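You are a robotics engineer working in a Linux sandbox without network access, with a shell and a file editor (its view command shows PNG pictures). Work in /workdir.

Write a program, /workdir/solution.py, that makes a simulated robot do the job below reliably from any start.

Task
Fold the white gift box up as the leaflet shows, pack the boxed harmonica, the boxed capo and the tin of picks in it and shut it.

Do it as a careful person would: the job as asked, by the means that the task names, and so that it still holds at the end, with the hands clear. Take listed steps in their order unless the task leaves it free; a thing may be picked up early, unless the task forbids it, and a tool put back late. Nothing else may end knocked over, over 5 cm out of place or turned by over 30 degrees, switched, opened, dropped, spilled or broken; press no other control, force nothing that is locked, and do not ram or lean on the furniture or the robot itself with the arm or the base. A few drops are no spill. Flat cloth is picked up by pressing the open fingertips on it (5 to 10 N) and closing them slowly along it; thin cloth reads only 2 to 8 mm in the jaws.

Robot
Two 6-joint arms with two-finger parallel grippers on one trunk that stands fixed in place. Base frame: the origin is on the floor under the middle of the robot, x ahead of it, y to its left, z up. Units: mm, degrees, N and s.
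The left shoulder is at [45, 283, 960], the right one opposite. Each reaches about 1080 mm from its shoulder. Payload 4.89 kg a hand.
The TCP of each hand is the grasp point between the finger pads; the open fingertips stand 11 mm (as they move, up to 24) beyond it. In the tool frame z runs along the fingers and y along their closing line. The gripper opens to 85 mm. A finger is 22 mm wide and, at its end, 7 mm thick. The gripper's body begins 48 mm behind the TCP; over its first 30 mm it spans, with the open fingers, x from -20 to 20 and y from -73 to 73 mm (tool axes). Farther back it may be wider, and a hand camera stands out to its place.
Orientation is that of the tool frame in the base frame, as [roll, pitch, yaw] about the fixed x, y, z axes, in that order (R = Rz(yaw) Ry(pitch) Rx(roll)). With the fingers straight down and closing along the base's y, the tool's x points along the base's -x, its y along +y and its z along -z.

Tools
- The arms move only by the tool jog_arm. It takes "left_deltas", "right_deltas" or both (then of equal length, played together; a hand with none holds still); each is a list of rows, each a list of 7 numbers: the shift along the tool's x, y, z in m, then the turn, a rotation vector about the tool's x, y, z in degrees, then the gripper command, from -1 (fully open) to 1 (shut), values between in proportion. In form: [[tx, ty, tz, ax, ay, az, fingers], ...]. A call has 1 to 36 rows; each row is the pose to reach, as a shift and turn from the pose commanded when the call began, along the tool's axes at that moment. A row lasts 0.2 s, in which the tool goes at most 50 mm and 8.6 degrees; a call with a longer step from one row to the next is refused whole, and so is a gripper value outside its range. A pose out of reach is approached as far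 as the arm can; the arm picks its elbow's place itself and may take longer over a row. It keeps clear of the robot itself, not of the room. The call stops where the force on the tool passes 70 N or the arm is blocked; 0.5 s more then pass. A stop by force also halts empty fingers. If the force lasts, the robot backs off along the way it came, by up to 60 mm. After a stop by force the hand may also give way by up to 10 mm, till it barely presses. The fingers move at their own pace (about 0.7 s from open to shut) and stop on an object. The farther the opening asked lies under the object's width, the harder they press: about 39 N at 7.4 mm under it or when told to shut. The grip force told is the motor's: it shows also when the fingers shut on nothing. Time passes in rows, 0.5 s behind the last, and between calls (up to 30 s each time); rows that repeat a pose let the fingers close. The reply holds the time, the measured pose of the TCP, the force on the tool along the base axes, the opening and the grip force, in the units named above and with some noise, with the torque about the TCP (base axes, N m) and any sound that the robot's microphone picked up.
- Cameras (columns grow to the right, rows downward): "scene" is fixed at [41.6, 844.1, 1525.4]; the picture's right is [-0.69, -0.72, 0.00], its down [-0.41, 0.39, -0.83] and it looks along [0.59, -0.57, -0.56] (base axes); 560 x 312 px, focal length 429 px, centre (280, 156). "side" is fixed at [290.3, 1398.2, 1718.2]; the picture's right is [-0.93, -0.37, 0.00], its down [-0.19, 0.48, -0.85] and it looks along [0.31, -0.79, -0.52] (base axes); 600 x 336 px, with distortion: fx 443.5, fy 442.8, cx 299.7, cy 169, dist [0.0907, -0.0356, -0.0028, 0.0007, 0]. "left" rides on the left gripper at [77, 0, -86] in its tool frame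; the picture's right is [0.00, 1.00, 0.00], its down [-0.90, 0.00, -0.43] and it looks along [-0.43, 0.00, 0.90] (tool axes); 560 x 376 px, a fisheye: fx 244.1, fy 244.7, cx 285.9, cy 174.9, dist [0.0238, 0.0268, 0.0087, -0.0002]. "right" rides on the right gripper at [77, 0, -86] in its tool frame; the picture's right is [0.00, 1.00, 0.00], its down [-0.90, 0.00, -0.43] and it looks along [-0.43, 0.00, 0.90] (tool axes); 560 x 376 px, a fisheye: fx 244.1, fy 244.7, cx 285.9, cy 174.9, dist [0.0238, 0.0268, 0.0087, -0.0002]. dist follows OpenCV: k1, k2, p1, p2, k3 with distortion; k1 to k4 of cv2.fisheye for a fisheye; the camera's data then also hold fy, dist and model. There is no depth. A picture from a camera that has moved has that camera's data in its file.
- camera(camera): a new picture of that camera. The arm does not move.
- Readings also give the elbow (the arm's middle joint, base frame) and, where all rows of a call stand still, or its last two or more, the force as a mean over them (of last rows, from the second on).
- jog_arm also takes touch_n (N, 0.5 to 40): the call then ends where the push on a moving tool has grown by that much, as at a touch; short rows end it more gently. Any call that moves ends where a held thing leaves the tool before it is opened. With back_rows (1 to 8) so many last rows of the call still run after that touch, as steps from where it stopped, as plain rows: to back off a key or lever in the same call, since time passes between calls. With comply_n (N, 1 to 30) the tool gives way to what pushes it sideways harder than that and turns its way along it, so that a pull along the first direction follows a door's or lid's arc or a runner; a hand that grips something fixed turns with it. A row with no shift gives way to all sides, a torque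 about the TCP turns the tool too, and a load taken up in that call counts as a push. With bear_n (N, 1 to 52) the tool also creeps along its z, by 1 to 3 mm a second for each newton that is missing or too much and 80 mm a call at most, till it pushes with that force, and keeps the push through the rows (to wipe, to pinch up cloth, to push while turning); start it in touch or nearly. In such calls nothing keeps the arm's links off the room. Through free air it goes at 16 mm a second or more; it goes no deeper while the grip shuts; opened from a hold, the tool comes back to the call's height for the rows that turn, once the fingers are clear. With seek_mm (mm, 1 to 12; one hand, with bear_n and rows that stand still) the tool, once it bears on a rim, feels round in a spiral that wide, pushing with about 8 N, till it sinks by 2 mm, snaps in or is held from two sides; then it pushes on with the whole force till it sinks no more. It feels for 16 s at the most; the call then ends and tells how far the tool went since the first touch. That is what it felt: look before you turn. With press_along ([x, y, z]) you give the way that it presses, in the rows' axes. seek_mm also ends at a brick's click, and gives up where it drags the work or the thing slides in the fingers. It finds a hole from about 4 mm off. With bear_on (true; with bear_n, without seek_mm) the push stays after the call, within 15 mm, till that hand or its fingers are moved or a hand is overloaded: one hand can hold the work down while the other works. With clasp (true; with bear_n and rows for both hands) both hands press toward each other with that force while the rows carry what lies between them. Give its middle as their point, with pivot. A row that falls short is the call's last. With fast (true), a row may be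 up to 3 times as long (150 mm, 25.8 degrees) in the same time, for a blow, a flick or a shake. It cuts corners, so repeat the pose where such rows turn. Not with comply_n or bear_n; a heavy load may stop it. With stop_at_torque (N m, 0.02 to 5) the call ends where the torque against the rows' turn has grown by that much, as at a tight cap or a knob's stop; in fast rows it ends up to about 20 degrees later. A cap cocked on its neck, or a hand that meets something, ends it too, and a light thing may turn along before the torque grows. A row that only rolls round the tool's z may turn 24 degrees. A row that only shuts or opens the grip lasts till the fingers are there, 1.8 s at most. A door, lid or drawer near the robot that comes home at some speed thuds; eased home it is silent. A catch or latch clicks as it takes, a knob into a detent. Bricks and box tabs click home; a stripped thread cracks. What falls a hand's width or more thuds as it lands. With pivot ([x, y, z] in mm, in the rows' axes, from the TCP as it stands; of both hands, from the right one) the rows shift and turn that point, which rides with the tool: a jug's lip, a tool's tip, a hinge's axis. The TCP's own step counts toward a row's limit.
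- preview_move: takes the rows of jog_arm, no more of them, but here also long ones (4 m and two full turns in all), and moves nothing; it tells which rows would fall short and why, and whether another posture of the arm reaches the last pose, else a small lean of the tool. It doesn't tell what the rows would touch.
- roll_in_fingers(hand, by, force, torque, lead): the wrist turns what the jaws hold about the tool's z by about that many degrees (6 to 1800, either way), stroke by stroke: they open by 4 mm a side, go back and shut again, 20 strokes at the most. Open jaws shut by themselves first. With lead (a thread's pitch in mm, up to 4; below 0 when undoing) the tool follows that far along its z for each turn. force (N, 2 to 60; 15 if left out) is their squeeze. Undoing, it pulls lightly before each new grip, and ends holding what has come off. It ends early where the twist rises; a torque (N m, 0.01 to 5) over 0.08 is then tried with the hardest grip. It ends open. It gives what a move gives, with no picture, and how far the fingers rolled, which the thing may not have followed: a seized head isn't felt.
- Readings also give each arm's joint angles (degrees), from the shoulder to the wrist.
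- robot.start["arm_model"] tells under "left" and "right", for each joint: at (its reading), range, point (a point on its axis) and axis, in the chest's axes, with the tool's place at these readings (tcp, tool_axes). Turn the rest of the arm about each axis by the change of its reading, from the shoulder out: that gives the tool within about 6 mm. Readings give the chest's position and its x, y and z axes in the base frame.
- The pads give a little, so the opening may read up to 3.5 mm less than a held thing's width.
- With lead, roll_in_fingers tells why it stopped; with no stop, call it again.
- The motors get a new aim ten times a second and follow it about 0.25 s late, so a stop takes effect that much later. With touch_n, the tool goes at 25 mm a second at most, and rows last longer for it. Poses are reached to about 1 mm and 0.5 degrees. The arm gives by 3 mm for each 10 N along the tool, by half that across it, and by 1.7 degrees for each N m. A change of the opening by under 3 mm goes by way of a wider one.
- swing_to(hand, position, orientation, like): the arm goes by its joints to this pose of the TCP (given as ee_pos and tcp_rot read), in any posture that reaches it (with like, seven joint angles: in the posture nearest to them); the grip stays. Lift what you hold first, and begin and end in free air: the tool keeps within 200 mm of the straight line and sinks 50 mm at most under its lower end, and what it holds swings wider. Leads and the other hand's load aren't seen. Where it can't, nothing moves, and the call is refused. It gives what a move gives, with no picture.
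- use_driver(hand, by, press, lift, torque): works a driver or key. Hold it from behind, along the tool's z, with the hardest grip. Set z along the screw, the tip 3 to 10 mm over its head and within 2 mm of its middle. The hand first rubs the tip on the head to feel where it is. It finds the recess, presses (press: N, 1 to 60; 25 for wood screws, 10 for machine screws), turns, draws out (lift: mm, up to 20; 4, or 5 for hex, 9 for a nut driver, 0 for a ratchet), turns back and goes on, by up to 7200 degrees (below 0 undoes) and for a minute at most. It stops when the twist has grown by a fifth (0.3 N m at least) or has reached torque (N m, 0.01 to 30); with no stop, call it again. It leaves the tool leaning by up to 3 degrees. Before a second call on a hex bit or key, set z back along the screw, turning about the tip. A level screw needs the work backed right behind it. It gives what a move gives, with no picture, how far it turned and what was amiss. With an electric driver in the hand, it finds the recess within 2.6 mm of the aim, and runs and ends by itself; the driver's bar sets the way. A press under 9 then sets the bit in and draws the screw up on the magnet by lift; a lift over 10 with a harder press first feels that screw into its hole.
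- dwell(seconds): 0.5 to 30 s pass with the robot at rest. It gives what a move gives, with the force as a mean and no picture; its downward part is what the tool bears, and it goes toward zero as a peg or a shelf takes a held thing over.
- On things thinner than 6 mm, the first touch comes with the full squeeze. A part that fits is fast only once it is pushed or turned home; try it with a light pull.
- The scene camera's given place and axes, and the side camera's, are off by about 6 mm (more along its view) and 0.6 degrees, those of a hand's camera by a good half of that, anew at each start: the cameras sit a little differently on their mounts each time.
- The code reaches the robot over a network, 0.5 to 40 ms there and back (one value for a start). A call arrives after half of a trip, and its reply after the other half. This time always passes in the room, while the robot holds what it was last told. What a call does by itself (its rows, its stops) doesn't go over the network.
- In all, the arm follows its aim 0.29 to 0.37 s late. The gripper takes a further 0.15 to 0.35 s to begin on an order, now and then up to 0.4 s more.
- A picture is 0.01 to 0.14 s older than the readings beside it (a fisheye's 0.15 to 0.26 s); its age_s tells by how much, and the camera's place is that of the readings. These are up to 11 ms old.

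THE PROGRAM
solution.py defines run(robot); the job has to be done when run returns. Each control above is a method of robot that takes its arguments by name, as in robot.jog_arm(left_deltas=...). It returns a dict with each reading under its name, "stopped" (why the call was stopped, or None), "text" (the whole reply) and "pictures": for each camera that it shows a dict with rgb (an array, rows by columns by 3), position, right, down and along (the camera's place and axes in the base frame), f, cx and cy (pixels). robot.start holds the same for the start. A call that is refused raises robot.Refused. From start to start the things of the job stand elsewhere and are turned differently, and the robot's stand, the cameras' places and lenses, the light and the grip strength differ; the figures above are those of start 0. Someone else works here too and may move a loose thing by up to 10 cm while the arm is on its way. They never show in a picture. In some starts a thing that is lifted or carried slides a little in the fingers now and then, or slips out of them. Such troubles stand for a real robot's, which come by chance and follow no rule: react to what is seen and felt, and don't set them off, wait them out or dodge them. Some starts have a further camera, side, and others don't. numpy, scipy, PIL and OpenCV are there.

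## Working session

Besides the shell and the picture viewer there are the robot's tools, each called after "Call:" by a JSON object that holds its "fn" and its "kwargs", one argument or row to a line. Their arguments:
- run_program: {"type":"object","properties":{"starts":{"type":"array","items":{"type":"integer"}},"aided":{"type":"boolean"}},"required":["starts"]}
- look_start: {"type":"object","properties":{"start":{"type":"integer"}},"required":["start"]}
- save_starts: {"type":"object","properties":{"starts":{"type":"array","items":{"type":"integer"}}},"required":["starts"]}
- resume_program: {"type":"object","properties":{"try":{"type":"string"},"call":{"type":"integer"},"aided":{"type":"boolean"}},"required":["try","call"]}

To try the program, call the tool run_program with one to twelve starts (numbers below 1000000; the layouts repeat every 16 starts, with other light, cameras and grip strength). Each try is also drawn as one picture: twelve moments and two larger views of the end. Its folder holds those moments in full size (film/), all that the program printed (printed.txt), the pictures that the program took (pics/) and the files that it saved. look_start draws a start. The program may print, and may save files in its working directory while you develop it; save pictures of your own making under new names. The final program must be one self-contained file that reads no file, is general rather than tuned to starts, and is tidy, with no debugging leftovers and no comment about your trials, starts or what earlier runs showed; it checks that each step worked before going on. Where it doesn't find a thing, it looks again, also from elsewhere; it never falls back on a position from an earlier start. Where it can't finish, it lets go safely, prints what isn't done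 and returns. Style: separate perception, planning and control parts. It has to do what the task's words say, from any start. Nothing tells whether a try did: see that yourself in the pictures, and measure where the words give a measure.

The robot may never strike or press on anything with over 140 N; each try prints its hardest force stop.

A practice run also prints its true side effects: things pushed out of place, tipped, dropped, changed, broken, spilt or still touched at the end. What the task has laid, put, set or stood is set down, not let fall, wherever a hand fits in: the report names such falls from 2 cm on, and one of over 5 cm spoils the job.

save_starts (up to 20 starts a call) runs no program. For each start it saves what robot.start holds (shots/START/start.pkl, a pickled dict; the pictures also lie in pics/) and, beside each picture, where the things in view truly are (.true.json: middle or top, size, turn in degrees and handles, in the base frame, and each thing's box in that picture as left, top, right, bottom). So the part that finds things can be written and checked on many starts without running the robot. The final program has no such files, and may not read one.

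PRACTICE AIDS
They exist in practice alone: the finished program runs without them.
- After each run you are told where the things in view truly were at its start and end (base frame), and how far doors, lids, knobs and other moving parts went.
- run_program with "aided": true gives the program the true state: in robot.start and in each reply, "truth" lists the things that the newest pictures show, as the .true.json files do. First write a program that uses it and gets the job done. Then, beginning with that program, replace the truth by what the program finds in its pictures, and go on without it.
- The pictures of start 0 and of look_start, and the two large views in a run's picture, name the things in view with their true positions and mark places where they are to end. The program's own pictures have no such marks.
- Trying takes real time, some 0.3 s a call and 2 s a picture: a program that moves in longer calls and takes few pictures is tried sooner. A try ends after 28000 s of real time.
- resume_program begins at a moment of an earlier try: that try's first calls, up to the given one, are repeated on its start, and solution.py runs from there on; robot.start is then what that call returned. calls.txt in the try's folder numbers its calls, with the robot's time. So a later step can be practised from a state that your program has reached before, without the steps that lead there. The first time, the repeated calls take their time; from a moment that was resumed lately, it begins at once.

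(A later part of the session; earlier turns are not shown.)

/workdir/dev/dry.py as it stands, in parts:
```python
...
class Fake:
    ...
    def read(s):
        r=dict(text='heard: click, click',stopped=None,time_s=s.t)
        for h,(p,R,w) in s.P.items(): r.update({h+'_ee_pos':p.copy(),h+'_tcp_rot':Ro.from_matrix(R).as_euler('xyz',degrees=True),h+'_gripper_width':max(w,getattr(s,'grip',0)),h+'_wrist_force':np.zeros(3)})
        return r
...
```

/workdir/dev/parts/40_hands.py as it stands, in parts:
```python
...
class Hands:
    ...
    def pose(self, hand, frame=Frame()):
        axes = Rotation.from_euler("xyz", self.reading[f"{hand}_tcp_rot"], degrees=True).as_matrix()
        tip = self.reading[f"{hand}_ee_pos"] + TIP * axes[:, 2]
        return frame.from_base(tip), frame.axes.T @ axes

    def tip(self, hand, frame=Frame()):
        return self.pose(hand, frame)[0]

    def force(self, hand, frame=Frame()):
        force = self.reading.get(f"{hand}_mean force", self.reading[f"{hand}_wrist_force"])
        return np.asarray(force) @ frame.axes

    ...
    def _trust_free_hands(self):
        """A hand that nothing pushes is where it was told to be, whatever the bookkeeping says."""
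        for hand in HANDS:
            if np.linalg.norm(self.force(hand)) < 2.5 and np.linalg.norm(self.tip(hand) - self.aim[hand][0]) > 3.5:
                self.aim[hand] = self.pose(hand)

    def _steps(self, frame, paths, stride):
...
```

```bash
cd /workdir && cat dev/parts/30_planning.py dev/parts/45_bench.py dev/parts/50_setting.py
```

```text
# ---------------------------------------------------------------------------- planning

TIP = 24  # from the TCP to the end of the shut fingers
FINGER = 11  # half of a finger's width
PAD_GIVE = 0.9  # by which a fingertip sinks in at a light touch
FULL_OPENING = 85
EDGE_TO_MIDDLE = 95  # so that the near side and wing overhang the table and can be lifted from below
WORK_ROOM = ((30, -232, 386), (180, -150, 300))  # half width, front and back of what the fingers need
PACKED_AT = {TIN: (19, 45), HARMONICA: (-27, 0), CAPO: (25, -28)}


def attitude(yaw=0, x=0, y=0):
    """Fingers down and turned by yaw, then leaned about x and about y."""
    return turn(y * Y) @ turn(x * X) @ turn(yaw * UP) @ DOWN


def lengthwise(hand, lean=0):
    """Fingers closing across the box, with the camera and any lean toward the arm's own side."""
    return attitude(-90 * SIDE_OF[hand], -lean * SIDE_OF[hand])


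def heading(axes):
    """The yaw of an attitude."""
    return np.degrees(np.arctan2(-axes[1, 0], -axes[0, 0]))


def spare_reach(hand, tip, axes):
    """How much farther the arm could stretch at this pose in the base frame."""
    side, fingers = SIDE_OF[hand], axes[:, 2]
    wrist = tip - 266 * fingers - vec(60, 420 * side, 960)
    heading = np.degrees(np.arctan2(wrist[1], wrist[0]) + side * np.arcsin(134 / np.hypot(*wrist[:2])))
    ahead = vec(cos(heading), sin(heading), 0)
    wrist = wrist - 100 * unit(np.cross(fingers, np.cross(UP, ahead)))
    return 817 - np.hypot(wrist @ ahead, wrist[2])


def lean_to_reach(hand, frame, tip, axes):
    """By how much the fingers have to point away from the robot for the arm to get there."""
    return next((lean for lean in range(30)
                 if spare_reach(hand, frame.to_base(tip), turn(-lean * Y) @ frame.axes @ axes) > 10), 30)


def within_reach(hand, frame, tip, axes):
    return frame.axes.T @ turn(-lean_to_reach(hand, frame, tip, axes) * Y) @ frame.axes @ axes


def against(point, normal, axes):
    """Where the tip is when the shut fingers just touch a face at this point."""
    corners = np.array([(x, side * y, z) for x in (-FINGER, FINGER) for side in (-1, 1)
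                        for y, z in ((6.5, 0), (11, -6))]) @ axes.T
    heights = corners @ normal
    weights = np.exp(heights.min() - heights)
    contact = weights @ corners / weights.sum()
    return point - contact + normal * (contact @ normal - heights.min())


def behind(box, name, reach, axes):
    """The pose at which the shut fingers touch a panel's outside."""
    point, _, inside = box.spot(name, reach)
    return against(point - CARD / 2 * inside, -inside, axes), axes


def finger_length(opening):
    """How far the fingers end beyond the TCP."""
    return 11 + 57 * (np.sqrt(1 - (opening / 114 - 0.1045) ** 2) - 0.766)


def length_of(name):
    panel = PANELS[name]
    return max((np.array(panel.outline) - panel.crease) @ panel.outward)


def bending_tip(name, angle, slant):
    """Where a finger that leans out by slant has to be to hold a panel of the flat blank at this angle."""
    crease, out, _ = Box(Frame()).spot(name, 0)
    way, outside = out * cos(angle) + UP * sin(angle), out * sin(angle) - UP * cos(angle)
    shaft, face = out * sin(slant) + UP * cos(slant), out * cos(slant) - UP * sin(slant)
    if angle <= 90 - slant:
        corner = crease + (length_of(name) - 1.5) * way + CARD / 2 * outside - 10 * shaft
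    else:
        corner = crease + (length_of(name) - 9) * way + CARD / 2 * outside + UP
    tip = corner + FINGER * face
    return tip if slant > 20 else np.maximum(tip, vec(-np.inf, -np.inf, 4.4))


def ear_tip(side, end, angle, axes):
    """Where the fingers have to be to hold the ear of a standing side at this angle."""
    way, outside = vec(-side * sin(angle), end * cos(angle), 0), vec(side * cos(angle), end * sin(angle), 0)
    girth = np.abs(outside @ axes) @ vec(FINGER, 8.5, 0)
    return vec(81.5 * side, 83 * end, 7.5) + 34 * way + (CARD / 2 + girth) * outside


def front_angles(wall, roll):
    """The front wall at this angle, with the inner wall rolled by that much over its two creases."""
    return {"front wall": wall, "wall top": 0.55 * roll, "inner wall": 0.45 * roll}


def rolling_pad(box, wall, roll):
    """Where the end of an upright finger has to be to hold the front like that."""
    box = box.with_angles(front_angles(wall, roll))
    if wall + roll > 90:
        return behind(box, "inner wall", 36, DOWN)[0]
    edge, _, inside = box.spot("inner wall", 48)
    return np.maximum(edge - CARD / 2 * inside - vec(0, 11, 18), vec(-np.inf, -np.inf, 1.5))


def pad_at(end, point, opening, axes=DOWN):
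    """The pose of the hand whose finger toward the box's front or back ends at this point."""
    return point + axes @ vec(0, -end * opening / 2, TIP - finger_length(opening)), axes, opening


def straddling(box, lid, opening=80):
    """The open hand across the back corner: one finger behind the back wall, the other on the lid."""
    lower = vec(0, 86.5 + CARD / 2, 37)
    crease, way, inside = box.with_angles({"back wall": 90, "lid": lid}).spot("lid", 0)
    gap = crease - CARD / 2 * inside - lower
    across = gap + way * (np.sqrt((gap @ way) ** 2 - gap @ gap + opening ** 2) - gap @ way)
    axes = attitude(x=-np.degrees(np.arctan2(across[2], -across[1])))
    return lower + across / 2 + axes[:, 2] * (TIP - finger_length(opening)), axes, opening


def frames_between(start, end, count):
    return [start.moved(*share * (end.origin - start.origin)[:2], share * wrap(end.yaw - start.yaw))
            for share in np.linspace(0, 1, count)]


def is_square(frame, goal):
    return abs(frame.x - goal.x) < 3.5 and abs(frame.yaw) < 1.2


def strokes(start, goal):
    """Where the pushes end that take the flat blank to its goal: one runs along it, one squares it."""
    middle = start.to_base(MIDDLE)
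    squared = Frame(goal.x, middle[1] + (goal.x - middle[0]) * np.tan(np.radians(start.yaw / 2)) - MIDDLE[1], goal.z)
    shift = start.axes[:2, 1] * (goal.y - squared.y)
    if np.linalg.norm(shift) < 9:
        return [] if is_square(start, goal) else [squared]
    if is_square(start, goal):
        return [start.moved(*shift)]
    return [start.moved(*shift), goal] if middle[0] + shift[0] > goal.x - 25 else [squared, goal]


def pushers(start, end):
    """For each hand that takes part in a stroke, where its tip touches the blank's rim, and the way out there."""
    x, y, _ = start.from_base(end.origin)
    if abs(x) < 0.1 and start.yaw == end.yaw:
        return {"right": (vec(0, -202.5, 0), -Y)} if y > 0 else {"left": (vec(0, 353.5, 0), Y)}
    rims = {}
    for hand, (half_width, along) in zip(HANDS, ((121, 237), (132.7, -55))):
        way = (end.to_base(along * Y) - start.to_base(along * Y)) @ (start.axes + end.axes)[:, 0]
        side = FAR if way < 0 else NEAR
        rims[hand] = vec(side * (half_width + FINGER), along, 0), side * X
    return rims


def footprint(sighting, beside, ahead):
    """Points that cover an item's foot and a margin beside it and off its ends."""
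    half_width, half_length = sighting.size[0] / 2 + beside, sighting.size[1] / 2 + ahead
    points = level_grid(np.linspace(-half_width, half_width, 7), np.linspace(-half_length, half_length, 11), 0)
    return sighting.frame.to_base(points.reshape(-1, 3))


def in_the_way(points, start, end):
    """For each point, whether the blank passes over it on its way or the fingers need that place."""
    x, y, _ = end.from_base(points).T
    needed = [(np.abs(x) < half_width) & (front < y) & (y < back) for half_width, front, back in WORK_ROOM]
    ends = strokes(start, end)
    for before, after in zip([start, *ends], ends):
        fingers = [tip + 5 * out for tip, out in pushers(before, after).values()]
        for frame in frames_between(before, after, 8):
            local = frame.from_base(points)
            needed += [BLANK.panel_at(local) >= 0, *(np.abs(local - tip)[:, :2].max(axis=1) < 18 for tip in fingers)]
    return np.any(needed, axis=0)


def items_in_the_way(places, start, end):
    return [item for item, place in places.items() if in_the_way(footprint(place, 8, 8), start, end).any()]


def choose_work_place(table, edge, blank, places):
    """Squarely at the table's edge, clear of other things, and where the fewest items have to give way."""
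    others = table.things_besides(places.values(), edge)

    def cost(frame):
        return 3 * in_the_way(others, blank, frame).sum() + 100 * len(items_in_the_way(places, blank, frame)) + abs(frame.y + 80)

    return min((Frame(edge + EDGE_TO_MIDDLE, y, blank.z) for y in range(-115, -49, 5)), key=cost)


def choose_aside(hand, place, room, start, end):
    """The nearest bare spot within reach where an item is out of the way."""
    shifts = level_grid(*[np.arange(-200, 201, 10)] * 2, 0).reshape(-1, 3)
    for shift in sorted(shifts, key=np.linalg.norm):
        aside = Sighting(place.frame.moved(*shift[:2]), place.size)
        if (room(footprint(aside, 20, 8)).min() > 4 and not in_the_way(footprint(aside, 18, 18), start, end).any()
                and lean_to_reach(hand, aside.frame, 6 * UP, DOWN) < 4):
            return aside
    return None


def is_in_box(place, box):
    return bool((np.abs(box.frame.from_base(place.frame.origin)[:2]) < 85).all())


def lies_well(place, box):
    """Whether an item is on the box's floor and clear of the wings' way down."""
    return bool((np.abs(box.frame.from_base(place.corners())) < (72, 77, 48)).all())


def hand_for(place, box):
    return "left" if box.frame.from_base(place.frame.origin)[1] > 90 else "right"


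def choose_grip(hand, place, room):
    """The item's frame and size as the hand takes it: the fingers close along that frame's x."""
    width, length, height = place.size
    turns = (0, 90) if width == length else (0,)
    frame = max((place.frame.moved(yaw=more) for more in turns),
                key=lambda frame: min(room(frame.to_base(np.outer((-1, 1), X) * (width / 2 + 14))).min(), 20))
    middle = 45 * SIDE_OF[hand]
    return Sighting(frame.moved(yaw=middle + wrap(frame.yaw - middle, 180) - frame.yaw), place.size)


def lid_summit(box):
    """The highest point of the lid with its wings and flap."""
    points = box.place(BLANK.panel, BLANK.point)
    return points[points[:, 2].argmax()]


class Bench:
    """The hands, the eyes and what is known of the things, with the moves that all steps share.

    Poses are in the box frame unless another frame is given.
    """

    def __init__(self, robot):
        self.hands, self.eyes = Hands(robot), Eyes(robot)
        self.box = self.table = self.holder = None
        self.places = {}

    def angle(self, name):
        return self.box.angles.get(name, 0)

    def tip(self, hand):
        return self.hands.tip(hand, self.box.frame)

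    def force(self, hand):
        return self.hands.force(hand, self.box.frame)

    def go(self, hand, path, **options):
        return self.hands.move(hand, self.box.frame, path, **options)

    def reachable(self, hand, tip, axes, *opening):
        return (tip, within_reach(hand, self.box.frame, tip, axes), *opening)

    def clear_height(self, hand):
        """A height at which the fingertips pass over what stands on this hand's side."""
        return max(110, lid_summit(self.box)[2] + 30) if hand == "left" else 110

    def make_room(self, hand, y):
        """Take the other hand away from where this one is going, unless it is holding the box."""
        other = HANDS[1 - HANDS.index(hand)]
        if other != self.holder and SIDE_OF[other] * (self.tip(other)[1] - y) < 150:
            self.travel(other, vec(0, y + 190 * SIDE_OF[other], max(160, self.clear_height(other))), lengthwise(other), FULL_OPENING)

    def travel(self, hand, tip, axes, opening, height=None, frame=None):
        """Go up, across and down to a pose through free air."""
        if frame:
            tip, axes = self.box.frame.from_base(frame.to_base(tip)), self.box.frame.axes.T @ frame.axes @ axes
        self.make_room(hand, tip[1])
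        height = height or self.clear_height(hand)
        start, start_axes = self.hands.pose(hand, self.box.frame)
        up, over = (vec(*point[:2], max(point[2], height)) for point in (start, tip))
        path = [self.reachable(hand, up, start_axes), self.reachable(hand, over, axes, opening), self.reachable(hand, tip, axes)]
        if abs(heading(axes) - heading(start_axes)) > 120:
            path.insert(1, self.reachable(hand, (up + over) / 2, attitude((heading(axes) + heading(start_axes)) / 2)))
        if not self.go(hand, path, rest=1):
            raise Unfinished(f"the {hand} hand met something on its way")

    def touch_down(self, hand, point, axes):
        """Lower the shut fingers onto a point. Gives by how much they stopped above it."""
        resting = against(point, UP, axes)[2]
        above = np.inf
        for _ in range(TRIES):
            self.go(hand, [(vec(*point[:2], resting - 6), axes)], speed=20, touch_n=3)
            before, above = above, self.tip(hand)[2] - resting
            if above < 1.5 or before - above < 0.7:
                break
        return above

    def hold(self, hand, point, force, lean=30):
        """Pin the box down with the shut fingers; the push stays while the other hand works."""
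        for _ in range(TRIES):
            self.let_go()
            axes = within_reach(hand, self.box.frame, point, lengthwise(hand, lean))
            self.travel(hand, point + 26 * UP, axes, 0)
            self.holder = hand
            if abs(self.touch_down(hand, point, axes)) < 4.5:
                self.hands.stay(hand, 17, bear_n=force, bear_on=True, press_along=(-self.hands.aim[hand][1][2]).tolist())
                if self.force(hand)[2] > 0.6 * force:
                    return
            self.let_go()
            self.look(hand, point[1])
        raise Unfinished("the box cannot be held down")

    def let_go(self):
        if self.holder:
            tip, axes = self.hands.pose(self.holder)
            self.hands.move(self.holder, Frame(), [(tip + 45 * UP, axes)], rest=1)
            self.hands.aim[self.holder] = self.hands.pose(self.holder)
            self.holder = None

    def look(self, hand, y, ranges=None):
        """Look down on the box and bring its place and the angles in ranges up to date."""
        height = max(160, self.clear_height(hand))
        for x, back, up in ((0, 0, 0), (-40, 0, 25), (0, 50, 50)):
            self.travel(hand, vec(x, y + back * SIDE_OF[hand], height + up), lengthwise(hand), FULL_OPENING)
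            if self.glance(ranges):
                return
        raise Unfinished("the box cannot be made out")

    def glance(self, ranges=None, share=0):
        """Bring the box up to date from where the raised hands are. False if it does not show well enough."""
        pictures = [self.eyes.take(hand) for hand in HANDS if self.tip(hand)[2] > 120]
        for span in (0, 36, 110):
            fit = track_box(self.box, pictures, ranges or {}, span)
            if fit.is_good and fit.share > share:
                self.box = fit.box
                return True
        return False


# ---------------------------------------------------------------------------- the job: finding and placing the blank


def survey(bench):
    """Find the blank, the table and the items, and learn how the cameras sit."""
    hands, eyes = bench.hands, bench.eyes

    def view_from(x, y, spread, z, yaw=0, lean=0):
        paths = {hand: [(vec(x, y + spread * side, z), attitude(-side * yaw, y=-lean), FULL_OPENING)]
                 for hand, side in SIDE_OF.items()}
        hands.move_together(Frame(), paths, rest=1)
        return [eyes.take(hand) for hand in HANDS]

    for x in (760, 680, 820):
        pictures = view_from(x, 0, 260, 1090)
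        if frame := find_blank(pictures):
            break
    else:
        raise Unfinished("no flat blank is to be seen")
    x, y, _ = frame.to_base(MIDDLE)
    for yaw, ahead, spread in ((90, 0, 180), (0, 50, 220), (-90, 0, 290)):
        pictures += view_from(min(x, 790) + ahead, y, spread, frame.z + 190, yaw, lean=8)
    fit, _ = calibrate(pictures, frame, 10)
    if not fit.is_good:
        raise Unfinished("the blank cannot be measured")
    bench.box = fit.box
    if cos(frame.yaw) < 0.3:
        raise Unfinished("the blank lies the wrong way round for the arms")

    poses = {hand: (vec(0, y, CARD), attitude(x=-10 * SIDE_OF[hand])) for hand, y in zip(HANDS, (230, -55))}
    hover(bench, poses)
    for _ in range(TRIES):
        above = min(bench.touch_down(hand, *pose) for hand, pose in poses.items())
        bench.box = Box(bench.box.frame.moved(z=above + PAD_GIVE))
        if above > -4.5:
            break
    else:
        raise Unfinished("the blank cannot be felt")
    fit, eyes.mounts = calibrate(pictures, bench.box.frame, 0.2)
    bench.box = fit.box
    eyes.casts = {hand: colour_cast([picture for picture in pictures if picture.hand == hand], bench.box) for hand in HANDS}
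    pictures += [Picture(hand, eyes.robot.start["pictures"][hand]) for hand in HANDS]
    pictures = [eyes.corrected(picture) for picture in pictures]
    bench.table = Table(pictures, bench.box)
    rise_from_blank(bench)
    for item in ITEMS:
        bench.places[item] = best_sighting(pictures, item, bench.box.frame.z) or search(bench, item)


def hover(bench, poses):
    """Bring the shut fingers of the hands just over these poses."""
    for hand in poses:
        if abs(heading(bench.hands.pose(hand, bench.box.frame)[1])) > 120:
            bench.go(hand, [bench.reachable(hand, bench.tip(hand), DOWN)])
    paths = {hand: [bench.reachable(hand, vec(*tip[:2], height), axes, 0) for height in (100, 22)]
             for hand, (tip, axes) in poses.items()}
    bench.hands.move_together(bench.box.frame, paths, rest=1)


def rise_from_blank(bench):
    """Raise both hands and find the blank anew."""
    paths = {hand: [(bench.tip(hand) + 30 * UP, bench.hands.pose(hand, bench.box.frame)[1]),
                    bench.reachable(hand, MIDDLE + vec(0, 130 * side, 180), lengthwise(hand), FULL_OPENING)]
             for hand, side in SIDE_OF.items()}
    bench.hands.move_together(bench.box.frame, paths, rest=1)
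    pictures = [bench.eyes.take(hand) for hand in HANDS]
    fit = track_box(bench.box, pictures, {}, 24)
    if fit.share < 0.7 and (frame := find_blank(pictures, [bench.box.frame.z])):
        fit = max(fit, track_box(Box(frame), pictures, {}), key=lambda fit: fit.met)
    if not fit.is_good:
        raise Unfinished("the blank is lost from sight")
    bench.box = fit.box


def position_blank(bench):
    """Move aside any item that is in the way, slide the blank to the table's edge and pin it there."""
    edge = bench.table.near_edge()
    if edge is None:
        raise Unfinished("the table's edge is not to be seen")
    goal = choose_work_place(bench.table, edge, bench.box.frame, bench.places)
    if blocking := items_in_the_way(bench.places, bench.box.frame, goal):
        for item in blocking:
            move_aside(bench, item, goal)
        for hand, side in SIDE_OF.items():
            bench.travel(hand, MIDDLE + vec(0, 130 * side, 180), lengthwise(hand), FULL_OPENING)
        bench.glance()
    for _ in range(3 * TRIES):
        if ends := strokes(bench.box.frame, goal):
            push_blank(bench, ends[0], edge)
            continue
        placed = bench.box.frame
        bench.hold("left", vec(0, 30, CARD), 45, lean=35)
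        bench.look("right", -60)
        if np.linalg.norm(bench.box.frame.origin - placed.origin) < 5 and abs(bench.box.frame.yaw) < 2.5:
            return
        bench.let_go()
    raise Unfinished("the blank does not go where it is pushed")


def push_blank(bench, end, edge):
    """Push the flat blank by its rim, with the fingertips on the table or, beyond its edge, lower still."""
    start, rims = bench.box.frame, pushers(bench.box.frame, end)
    paths = {}
    for hand, (tip, out) in rims.items():
        upright = attitude(x=-10 * SIDE_OF[hand] * (len(rims) - 1))
        axes = within_reach(hand, max(start, end, key=lambda frame: frame.to_base(tip)[0]), tip, upright)
        overhangs = max(frame.to_base(tip)[0] for frame in (start, end)) < edge - 24
        tip = tip + (against(tip, UP, axes)[2] - (9 if overhangs else 2.5)) * UP
        paths[hand] = [(start.to_base(tip + 6 * out), start.axes @ axes)]
        paths[hand] += [(frame.to_base(tip), frame.axes @ axes) for frame in frames_between(start, end, 8)]
    hover(bench, {hand: (start.from_base(path[0][0]), start.axes.T @ path[0][1]) for hand, path in paths.items()})
    bench.hands.move_together(Frame(), {hand: path[:1] for hand, path in paths.items()}, speed=60, rest=1)
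    if max(bench.force(hand)[2] for hand in rims) < 11:
        bench.hands.move_together(Frame(), paths, speed=40, rest=1)
        bench.box = Box(end)
    rise_from_blank(bench)
```

```bash
cd /workdir && cat dev/parts/55_folding.py dev/parts/60_packing.py dev/parts/70_shutting.py
```

```text
# ---------------------------------------------------------------------------- the job: folding

VIEWPOINT = {"near side": -60, "far side": -60, "near wing": 290, "far wing": 290, "flap": 230}
SPLAY = -17  # the ears bend outward when their side is folded right over


def lift_edge(bench, hand, name, length, axes, push):
    """Catch a flat panel's cut edge with a fingertip and raise it, pushing toward its crease all the way."""
    crease, out, _ = Box(Frame()).spot(name, 0)
    start = (crease + (length + FINGER + 5) * out) * (1, 1, 0)
    bench.travel(hand, start + 12 * UP, axes, 0)
    if bench.touch_down(hand, start, axes) > 1.5:
        return False

    def felt_at(tip, angle):
        bench.go(hand, [(tip, axes)], rest=3)
        return bench.force(hand) @ radial(angle)

    def radial(angle):
        return out * cos(angle) + UP * sin(angle)

    tip = first = start + bench.tip(hand)[2] * UP - (5 + 0.3 * push) * out
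    felt = felt_at(tip, 0)
    for step in range(4):
        if felt > push - 1.5 or (step == 2 and felt < 2):
            break
        tip = first = tip - 0.4 * (push - felt) * out
        felt = felt_at(tip, 0)
    angles = (0, 3, 7, 12, 18, 24, 30, 37, 44)
    for before, angle in zip(angles, angles[1:]):
        if felt < 2:
            break
        tip = tip + length * (radial(angle) - radial(before)) - np.clip(0.3 * (push - felt), -1, 2) * radial(angle)
        felt = felt_at(tip, angle)
    clear = (0.45 * push + 7) * out
    bench.go(hand, [(tip + clear, axes), (first + clear + 10 * UP, axes)] if felt >= 2 else [(tip + clear + 20 * UP, axes)])
    return felt >= 2


def fold_panel(bench, hand, name, top, seconds, enough, push):
    """Fold a panel of the flat blank over to top and keep it there, so that it springs back to stand."""
    crease, out, _ = Box(Frame()).spot(name, 0)
    side, sideways = out[0], -20 * SIDE_OF[hand]
    far_lean = max(5, lean_to_reach(hand, bench.box.frame, bending_tip(name, 0, 0) + 15 * out, attitude(x=sideways)))

    def pose(angle):
        if not side:
            return bending_tip(name, angle, 0), lengthwise(hand)
        lean = np.interp(angle, (40, 90), (35, 0)) if side == NEAR else np.interp(angle, (60, 120), (far_lean, 5))
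        return bending_tip(name, angle, -side * lean), attitude(x=sideways, y=-lean)

    for _ in range(TRIES + 1):
        if side == NEAR or bench.angle(name) > 12 or lift_edge(bench, hand, name, length_of(name), pose(0)[1], push):
            angles = np.append(np.arange(max(bench.angle(name) - 35, 0), top, 10), top)
            tip, axes = pose(angles[0])
            if np.linalg.norm(bench.tip(hand) - tip) > 40:
                bench.travel(hand, tip + 14 * out, axes, 0)
            if bench.go(hand, [(tip + 5 * out, axes), *map(pose, angles)], rest=4):
                bench.hands.wait(seconds)
            bench.go(hand, [pose(angle) for angle in range(top - 10, 59, -10)])
        bench.box = bench.box.with_angles({ear: SPLAY for ear, panel in PANELS.items() if panel.parent == name})
        bench.look(hand, VIEWPOINT[name], {name: (0, 110)})
        if bench.angle(name) >= enough:
            return
    raise Unfinished(f"the {name} does not stay up")


def fold_sides(bench):
    for side in (NEAR, FAR):
        fold_panel(bench, "right", paired("side", side), top=156, seconds=60, enough=86, push=16)


def fold_ear(bench, hand, side, end):
    """Sweep the ear of a standing side far into the box, so that it springs back to square."""
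    name, upright = ear_of(side, end), attitude(x=-24 * end, y=-4 * side)

    def pose(angle):
        axes = within_reach(hand, bench.box.frame, ear_tip(side, end, angle, upright), upright)
        return ear_tip(side, end, angle, axes), axes

    for attempt in range(TRIES):
        beside = bench.reachable(hand, vec(132 * side, 108 * end, 10), upright)
        bench.travel(hand, beside[0] + 50 * UP, beside[1], 0)
        bench.go(hand, [beside], touch_n=8)
        if bench.tip(hand)[2] < 14:
            bench.go(hand, [pose(angle) for angle in np.linspace(-20, 160, 12)], rest=4 + 10 * attempt)
            bench.go(hand, [pose(angle) for angle in np.linspace(160, 62, 6)])
        bench.look(hand, 80 * end, {name: (-30, 110)})
        if bench.angle(name) >= 75:
            return
    raise Unfinished(f"the {name} does not stay in")


def fold_front_ears(bench):
    for side in (FAR, NEAR):
        fold_ear(bench, "right", side, FRONT)


def roll_over(bench, hand, opening):
    """Bring the flat front wall up and the inner wall over the ears, with a finger on either side."""
    def pad(wall, roll, opening):
        return pad_at(BACK, rolling_pad(bench.box, wall, roll), opening)

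    if not lift_edge(bench, hand, "wall top", 55.5, lengthwise(hand), 13):
        return False
    bench.go(hand, [pad_at(BACK, vec(0, y, z), 0) for y, z in ((-216, 30), (-216, 12), (-212, 1.5))])
    bench.go(hand, [pad(*front, 0) for front in ((3, 18), (8, 28), (12, 40), (15, 50), (18, 60), (22, 68), (30, 72), (40, 75))])
    bench.go(hand, [pad(40, 75, opening)], rest=3)
    return bench.go(hand, [pad(*front, opening) for front in ((50, 78), (60, 81), (70, 84), (78, 87), (85, 90))], rest=3)


def push_upright(bench, hand, opening):
    """Stand a front wall that has sprung back up again; the leaning hand keeps one finger over the inner wall."""
    top = bench.box.spot("wall top", 0)[0][1]

    def pad(y, z, lean):
        return pad_at(FRONT, vec(0, y, z), opening, attitude(x=lean))

    bench.travel(hand, *pad(top - 22, 55, 35))
    return bench.go(hand, [pad(top - 14, 33, 35), pad(-105, 36, 35), pad(-89, 42, 25), pad(-89, 46, 10)], speed=60, rest=3)


def fold_inner_wall(bench, hand, opening):
    """Close the fingers bit by bit: the outer one backs the front wall, the inner one's end bends the inner wall down."""
    bench.go(hand, [pad_at(BACK, vec(0, -45, z), opening) for z in (52, 44, 36)], rest=3)
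    wide = np.inf
    for _ in range(5 * TRIES):
        before, wide = wide, bench.hands.width(hand)
        if wide < 14 or bench.force(hand)[2] > 25:
            return wide < 14
        z = 57 - np.sqrt(max(43 ** 2 - (wide - 9.5) ** 2, 0)) - TIP + finger_length(wide)
        if wide < 24 and before - wide < 2.5:  # the tabs rub on the floor
            z = min(bench.tip(hand)[2] + 3, 26)
        tip = vec(0, -88.3 + (wide - 3.5) / 2, z)
        bench.go(hand, [(tip, DOWN), (tip, DOWN, max(min(wide - 7, bench.hands.opening[hand]), 3))], rest=1)
    return False


def press_tabs_home(bench, hand):
    """Lean the hand so that its palm bears on the wall's top, while its pinch brings the tabs over their slots."""
    leaning = attitude(y=-45)

    def at(z, *opening, rest=3):
        bench.go(hand, [(vec(0, -83, z), leaning, *opening)], rest=rest)

    for opening in (3, 14):
        bench.go(hand, [(vec(0, -83, 12), DOWN), (vec(0, -83, 12), DOWN, opening)], rest=2)
    bench.go(hand, [(vec(0, -83, 24), attitude(y=-10)), (vec(0, -83, 26), leaning)], rest=1)
    for loose, tight in ((8.5, 3), (6, 1), (10, 5)):
        at(17, rest=1)
        at(17, loose, rest=1)
        for z in range(13, -16, -4):
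            at(z)
            if bench.hands.clicks < 2 and bench.force(hand)[2] > 29 and bench.hands.opening[hand] == loose:
                at(z, tight)
            if bench.hands.clicks >= 2 or bench.force(hand)[2] > 50:
                break
        at(14, rest=0)
        if bench.hands.clicks:
            return
        at(14, 14, rest=1)


def lock_front(bench):
    """Stand the front wall up and roll the inner wall over the ears until its tabs click into the floor."""
    for attempt in range(TRIES + 1):
        bench.hands.clicks = 0
        if attempt:
            bench.hold("left", vec(0, 30, CARD), 45, lean=35)
        if (push_upright if bench.angle("front wall") > 25 else roll_over)(bench, "right", 44):
            if fold_inner_wall(bench, "right", 44):
                press_tabs_home(bench, "right")
            tip, axes = bench.hands.pose("right", bench.box.frame)
            bench.hands.stay("right", 2, opening=max(bench.hands.width("right") + 4, 30))
            bench.go("right", [(vec(*tip[:2], 90), axes)])
            bench.box = bench.box.with_angles(LATCHED if bench.hands.clicks else front_angles(52, 108))
        bench.look("right", -80, {"front wall": (0, 96)})
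        if bench.hands.clicks and bench.angle("front wall") > 70:
            bench.box = bench.box.with_angles(LATCHED)
            return
    raise Unfinished("the tabs of the front wall do not catch")


def fold_back_ears(bench):
    bench.hold("right", vec(0, -25, CARD), 25)
    for side in (NEAR, FAR):
        fold_ear(bench, "left", side, BACK)


def fold_wings_and_flap(bench):
    """They only give to a fingertip while the lid lies on the table."""
    bench.hold("right", vec(0, 170, CARD), 45)
    for side in (NEAR, FAR):
        fold_panel(bench, "left", paired("wing", side), top=170, seconds=2, enough=87, push=14)
    fold_panel(bench, "left", "flap", top=140, seconds=0, enough=62, push=14)


def push_lid(bench, poses, seconds=0):
    """Push the lid from behind through these angles of back wall and lid, and ease it back."""
    axes = attitude(90, -45)
    path = [behind(bench.box.with_angles({"back wall": wall, "lid": lid}), "lid", 135 - lid / 3, axes) for wall, lid in poses]
    approach = [(path[0][0] + vec(0, y, z), axes) for y, z in ((80, 25), (50, 0))]
    bench.travel("left", *approach[0], 0)
    if bench.go("left", [*approach, *path], rest=3):
        bench.hands.wait(seconds)
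    bench.go("left", [*path[:0:-2], path[0], *approach[::-1]])


def lift_by_flap(bench):
    """Pinch the flap and swing the lid up, so that it stays high enough for a finger to get under it."""
    flap = bench.angle("flap")

    def grip(wall, reach=18):
        bent = flap - 0.45 * wall
        return bench.box.with_angles({"back wall": wall, "flap": bent}).spot("flap", reach)[0], attitude(x=wall + bent - 90)

    bench.travel("left", *grip(0, 80), 36)
    bench.go("left", [grip(0, 50), grip(0)], rest=1)
    bench.hands.stay("left", 3, opening=0)
    if bench.hands.width("left") > 1.2:
        bench.go("left", [grip(wall) for wall in range(5, 61, 5)], rest=3)
        bench.go("left", [grip(wall) for wall in range(50, 19, -10)], rest=3)
    is_held = bench.hands.width("left") > 1.2
    bench.hands.stay("left", 2, opening=36)
    bench.go("left", [grip(20, 70)])
    return is_held


def raise_back_wall(bench):
    """Lift the lid by its flap, then push it upright from behind."""
    bench.hold("right", vec(0, -25, CARD), 25)
    for _ in range(TRIES):
        if bench.angle("back wall") >= 9 or lift_by_flap(bench):
            bench.box = bench.box.with_angles({"back wall": 17})
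            push_lid(bench, [(wall, 0) for wall in range(8, 93, 12)])
        bench.box = bench.box.with_angles({"back wall": 34})
        bench.look("left", 330, {"back wall": (0, 50)})
        if bench.angle("back wall") >= 25:
            return
    raise Unfinished("the back wall does not come up")


# ---------------------------------------------------------------------------- the job: packing


def search(bench, item):
    """Look for an item in the box and over the table on either side of it."""
    middle = bench.box.frame
    spots = [(0, 420), (0, -420), (0, -20), (-70, 360), (-70, -360), (80, 330), (80, -330), (0, 520), (0, -520)]
    side = np.sign(bench.places[item].frame.y) if item in bench.places else 1
    for x, y in sorted(spots, key=lambda spot: side * spot[1] < -20):
        hand = "left" if y > 0 else "right"
        tip = vec(min(middle.x, 780) + x, y, middle.z + max(bench.clear_height("left"), 200))
        bench.travel(hand, tip, DOWN, FULL_OPENING, frame=Frame())
        if sighting := find_item(bench.eyes.take(hand), item, middle.z):
            return sighting
    raise Unfinished(f"the {item.name} is not to be seen")


def room_around(bench, item):
    return bench.table.room_without([bench.places[item]], [place for other, place in bench.places.items() if other != item])


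def close_in(bench, item):
    """Bring an open hand just over the item and see that it still lies there. Gives the hand and the grip."""
    for attempt in range(2 * TRIES):
        hand, room = hand_for(bench.places[item], bench.box), room_around(bench, item)
        grip = choose_grip(hand, bench.places[item], room)
        bench.travel(hand, vec(25 * (attempt % 2), -45 * SIDE_OF[hand], 110), lengthwise(hand), FULL_OPENING, frame=grip.frame)
        seen = find_item(bench.eyes.take(hand), item, bench.box.frame.z)
        if seen is None:
            bench.places[item] = search(bench, item)
            continue
        bench.places[item], grip = seen, choose_grip(hand, seen, room)
        if hand_for(seen, bench.box) != hand:
            continue
        above = vec(0, 0, max(grip.size[2] + 25, 70 * is_in_box(seen, bench.box)))
        bench.travel(hand, above, lengthwise(hand), min(grip.size[0] + 18, FULL_OPENING), 110, grip.frame)
        again = find_item(bench.eyes.take(hand), item, bench.box.frame.z)
        if again is None and attempt > 0 or again and np.linalg.norm(again.frame.origin - seen.frame.origin) < 5:
            return hand, grip
        bench.places[item] = again or seen
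    raise Unfinished(f"the {item.name} cannot be made out from close by")


def pick_up(bench, item):
    """Gives the hand that has the item, the grip, and the hand's pose in the grip's frame."""
    for attempt in range(TRIES):
        hand, grip = close_in(bench, item)
        axes = within_reach(hand, grip.frame, 5 * UP, lengthwise(hand))
        lowest = abs(axes[2, 1]) * (grip.size[0] / 2 + 15) + abs(axes[2, 0]) * FINGER
        tip = vec(0, (0, 0, 0.15, -0.15)[attempt] * grip.size[1], 4 + lowest + CARD * is_in_box(grip, bench.box))
        bench.hands.move(hand, grip.frame, [(vec(*tip[:2], bench.hands.tip(hand, grip.frame)[2]), axes), (tip, axes)], touch_n=8)
        if bench.hands.tip(hand, grip.frame)[2] < tip[2] + 4:
            bench.hands.stay(hand, 2, opening=0)
            if -5 < bench.hands.width(hand) - grip.size[0] < 2:
                bench.table.forget(bench.places[item])
                return hand, grip, (tip, axes)
            bench.hands.stay(hand, 2, opening=min(grip.size[0] + 24, FULL_OPENING))
    raise Unfinished(f"the {item.name} cannot be picked up")


def carry(bench, hand, grip, frame, path):
    """True if the item is still in the fingers at the end of the path."""
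    path = [(tip, within_reach(hand, frame, tip, axes)) for tip, axes in path]
    return bench.hands.move(hand, frame, path, speed=150, rest=1, carrying=True) and bench.hands.width(hand) > grip.size[0] - 8


def set_down(bench, hand, grip, frame, tip, axes):
    """Lower the item till it touches and let go of it, unless it has landed on something."""
    axes = within_reach(hand, frame, tip, axes)
    for force in (4, 8, 12):
        bench.hands.move(hand, frame, [(tip - 3 * UP, axes)], touch_n=force)
        above = bench.hands.tip(hand, frame)[2] - tip[2]
        if above < 4:
            break
    if above < 14:
        bench.hands.stay(hand, 2, opening=min(grip.size[0] + 12, FULL_OPENING))
    return above < 14


def move_aside(bench, item, goal):
    """Move an item to a bare spot where neither the blank nor the fingers will meet it."""
    for _ in range(TRIES):
        hand, grip, (tip, axes) = pick_up(bench, item)
        aside = choose_aside(hand, grip, room_around(bench, item), bench.box.frame, goal) or grip
        shift = grip.frame.from_base(aside.frame.origin)
        lift = 14 * UP if np.linalg.norm(shift) < 70 else 30 * UP
        if carry(bench, hand, grip, grip.frame, [(tip + lift, axes), (tip + lift + shift, axes)]):
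            set_down(bench, hand, grip, aside.frame, tip, axes)
        bench.hands.stay(hand, 2, opening=min(grip.size[0] + 12, FULL_OPENING))
        bench.travel(hand, vec(0, -45 * SIDE_OF[hand], 110), lengthwise(hand), FULL_OPENING, frame=aside.frame)
        bench.places[item] = find_item(bench.eyes.take(hand), item, goal.z) or search(bench, item)
        if item not in items_in_the_way(bench.places, bench.box.frame, goal):
            return
    raise Unfinished(f"the {item.name} cannot be moved out of the way")


def pack(bench, item):
    """Set an item down in its place in the box and see that it lies there."""
    for _ in range(TRIES):
        bench.make_room(hand_for(bench.places[item], bench.box), 0)
        hand, grip, (tip, axes) = pick_up(bench, item)
        bench.make_room(hand, 0)
        frame, height = bench.box.frame, bench.clear_height(hand) if hand == "left" else 80
        start, held = bench.hands.pose(hand, frame)
        level = lengthwise(hand) @ turn(-np.degrees(np.arcsin(axes[2, 0])) * Y)
        end = vec(*PACKED_AT[item], CARD + 4) + tip[1] * Y
        path = [(vec(*start[:2], height), held), (vec(*end[:2], 75), level)]
        if hand == "left":
            path.insert(1, (vec(end[0], lid_summit(bench.box)[1] - 70, height), level))
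        if carry(bench, hand, grip, frame, path) and not set_down(bench, hand, grip, frame, end, level):
            carry(bench, hand, grip, frame, [*path[::-1], (start + 20 * UP, held)])
            set_down(bench, hand, grip, grip.frame, tip, axes)
        bench.hands.stay(hand, 2, opening=min(grip.size[0] + 12, FULL_OPENING))
        if hand == "left":
            bench.travel(hand, vec(0, 330, height), lengthwise(hand), FULL_OPENING)
        bench.look("right", -60)
        bench.places[item] = find_item(bench.eyes.take("right"), item, frame.z + CARD) or search(bench, item)
        if lies_well(bench.places[item], bench.box):
            return
    raise Unfinished(f"the {item.name} does not get into the box")


def pack_items(bench):
    bench.let_go()
    bench.look("right", -60)
    for item in ITEMS:
        pack(bench, item)


# ---------------------------------------------------------------------------- the job: shutting

SHUT = {"back wall": 89, "lid": 92, "flap": 88}


def tuck_flap(bench):
    """The left hand braces the back wall and lowers the lid while the right one leads the flap in."""
    tip, axes, opening = straddling(bench.box, 45)
    bench.travel("left", tip + vec(0, 170, 25), axes, opening)
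    bench.go("left", [(tip + vec(0, y, z), axes) for y, z in ((150, 10), (110, 5), (60, 7), (30, 6), (10, 2), (0, 0))]
             + [straddling(bench.box, lid) for lid in (50, 55)], rest=2)
    bench.let_go()
    tucking = lengthwise("left", -50)

    def on_flap(lid, flap):
        return behind(bench.box.with_angles({"back wall": 90, "lid": lid, "flap": flap}), "flap", 24, tucking)

    bench.go("right", [(vec(0, -135, 90), lengthwise("right", 35)), (vec(0, -135, 100), attitude(0, 45)), (vec(0, -135, 100), tucking)])
    bench.go("left", [straddling(bench.box, lid) for lid in (60, 65)], rest=2)
    bench.go("right", [on_flap(65, flap) for flap in (30, 45, 60, 75, 90, 100, 112)], rest=2)
    tip = on_flap(75.5, 113)[0]
    stages = [(lid, on_flap(min(lid, 75.5), 113)[0]) for lid in (70, 74, 78, 82)] + [(84, tip - 6 * Y), (88, tip - 20 * Y)]
    for lid, tip in stages:
        bench.hands.move_together(bench.box.frame, {"left": [straddling(bench.box, lid)], "right": [(tip, tucking)]}, rest=3)
        if bench.force("left")[2] > 8:
            break
    bench.go("right", [(vec(0, -105, tip[2]), tucking), (vec(0, -125, 110), tucking)], rest=3)
    return bench.force("left")[2] < 8


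def press_lid(bench):
    """Press the lid home near its front; the touch is too light to crush a flap that sits on the wall."""
    pressing = lengthwise("left", -25)
    bench.go("right", [(vec(0, -60, 115), pressing), (vec(0, -60, 85), pressing)])
    bench.touch_down("right", vec(0, -60, 54), pressing)
    bench.go("right", [(vec(0, -60, 115), pressing), (vec(0, -140, 130), pressing)])


def stays_shut(bench):
    """Take the left hand off the lid and look at the box from both ends."""
    tip, axes = bench.hands.pose("left", bench.box.frame)
    bench.go("left", [(tip + vec(0, y, z), axes) for y, z in ((10, 12), (60, 45), (150, 70), (210, 130))])
    bench.box = bench.box.with_angles(SHUT)
    bench.travel("left", vec(0, 240, 200), lengthwise("left"), FULL_OPENING)
    bench.travel("right", vec(0, -90, 160), lengthwise("right"), FULL_OPENING)
    return bench.glance(share=0.52) and bench.angle("back wall") + bench.angle("lid") > 175


def shut(bench):
    """Crease the lid, lower it with the wings and the flap inside, and see that it stays down."""
    wall_top = vec(0, -84, 48)
    bench.hold("right", wall_top, 15, lean=35)
    push_lid(bench, [(wall, 0) for wall in range(25, 91, 13)] + [(90, lid) for lid in range(8, 49, 8)], 30)
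    bench.box = bench.box.with_angles({"back wall": 45, "lid": 23})
    for _ in range(TRIES):
        if tuck_flap(bench):
            press_lid(bench)
        if stays_shut(bench):
            return
        bench.box = bench.box.with_angles({"back wall": 47, "lid": 45, "flap": 65})
        bench.look("right", -90, {"lid": (20, 70)})
        bench.hold("right", wall_top, 15, lean=35)
    raise Unfinished("the lid does not stay shut")


def withdraw(bench):
    """Set down anything that is held and take the hands up and away from the box."""
    hands = bench.hands
    bench.let_go()
    for hand, side in SIDE_OF.items():
        tip, axes = hands.pose(hand)
        if hands.opening[hand] == 0 and hands.width(hand) > 15:
            hands.move(hand, Frame(), [(vec(*tip[:2], bench.box.frame.z), axes)], touch_n=6)
            hands.stay(hand, 2, opening=min(hands.width(hand) + 12, FULL_OPENING))
        clear = vec(min(tip[0], 720), side * max(side * tip[1], 260), max(tip[2], 1020))
        hands.move(hand, Frame(), [(vec(*tip[:2], max(tip[2], 950)), axes), (clear, axes)])


STEPS = (
    ("finding the things", survey),
    ("placing the blank", position_blank),
    ("the sides", fold_sides),
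    ("the front ears", fold_front_ears),
    ("the front wall", lock_front),
    ("the back ears", fold_back_ears),
    ("the wings and the flap", fold_wings_and_flap),
    ("the back wall", raise_back_wall),
    ("packing", pack_items),
    ("shutting the lid", shut),
)


def run(robot):
    bench = Bench(robot)
    for index, (_, step) in enumerate(STEPS):
        try:
            step(bench)
        except (Unfinished, robot.Refused) as trouble:
            print(f"Stopped: {trouble}. Not done: {', '.join(name for name, _ in STEPS[index:])}.")
            break
    else:
        print("The box is folded, packed and shut.")
    withdraw(bench)
```

```bash
cd /workdir && python3 - <<'E'
p='dev/parts/40_hands.py'; s=open(p).read()
old='''            if np.linalg.norm(self.force(hand)) < 2.5 and np.linalg.norm(self.tip(hand) - self.aim[hand][0]) > 3.5:
                self.aim[hand] = self.pose(hand)
'''
new='''            force = np.linalg.norm(self.force(hand))
            if force < 2.5 and np.linalg.norm(self.tip(hand) - self.aim[hand][0]) > 1 + force:
                self.aim[hand] = self.pose(hand)
'''
assert old in s; open(p,'w').write(s.replace(old,new))
E
dev/b 99 && tail -5 solution.py && cat dev/sum.py
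```

```text
        print('OK',*done)
    except Exception as e:
        _say(_tb.format_exc()); print('FAILED after',*done,'|',repr(e))
    _pk.dump(_FITS,open('fits.pkl','wb')); _pk.dump(S.pics,open('truths.pkl','wb'))
    if _TO>=len(STEPS)-1: withdraw(B)
# sum.py RUN : one compact summary per start
import sys,glob,re
for d in sorted(glob.glob('/workdir/runs/'+sys.argv[1]+'*'),key=lambda d:int(d.split('start')[1])):
    try: L=open(d+'/log.txt').read().split('\n')
    except Exception: print(d,'no log'); continue
    out=[]; step=None; looks={}; bad=[]; t={}
    for l in L:
        if l.startswith('== '): step=l.split()[1]; looks[step]=0
        m=re.match(r'  #(\d+) ([\d.]+)',l)
        if m: t[step]=float(m[2])
        if m and ('passed its limit' in l or 'blocked' in l or 'fell short' in l or 'thud' in l or 'short' in l): bad.append('%s:#%s %s'%(step,m[1],l.split('w')[-1][-70:] if 0 else re.sub(r'.*\] w\d+','',l)[:70]))
        if l.startswith(('LOOK','RISE')):
            looks[step]+=1; e=re.search(r'err\(([^)]*)\)',l); n=l.split()[1]
            if e:
                x,y,a=map(float,e[1].split())
                if max(abs(x),abs(y))>2.5 or abs(a)>1.4: bad.append('%s:%s err %s'%(step,n,e[1]))
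            sh=re.findall(r'(\d+)/(0\.\d\d)',l)
            if sh and (len(sh)>1 or float(sh[-1][1])<.55): bad.append('%s:%s fit %s'%(step,n,','.join('/'.join(s) for s in sh)))
            off=[k+'='+a+'/'+b for k,a,b in re.findall(r'(\w+)=(-?\d+)/(-?\d+)',l) if abs(int(a)-int(b))>8 and not('e' in k and int(a)<0)]
            if off: bad.append('%s:%s %s'%(step,n,' '.join(off)))
    print(d.split('/')[-1],open(d+'/printed.txt').read().strip().replace('\n',' | ')[-150:] if 'FAIL' in open(d+'/printed.txt').read() else 'OK %.0fs'%max(t.values()),'looks',' '.join('%s:%d'%kv for kv in looks.items()))
    if bad: print('     ','; '.join(bad)[:int(sys.argv[2]) if len(sys.argv)>2 else 420])
```

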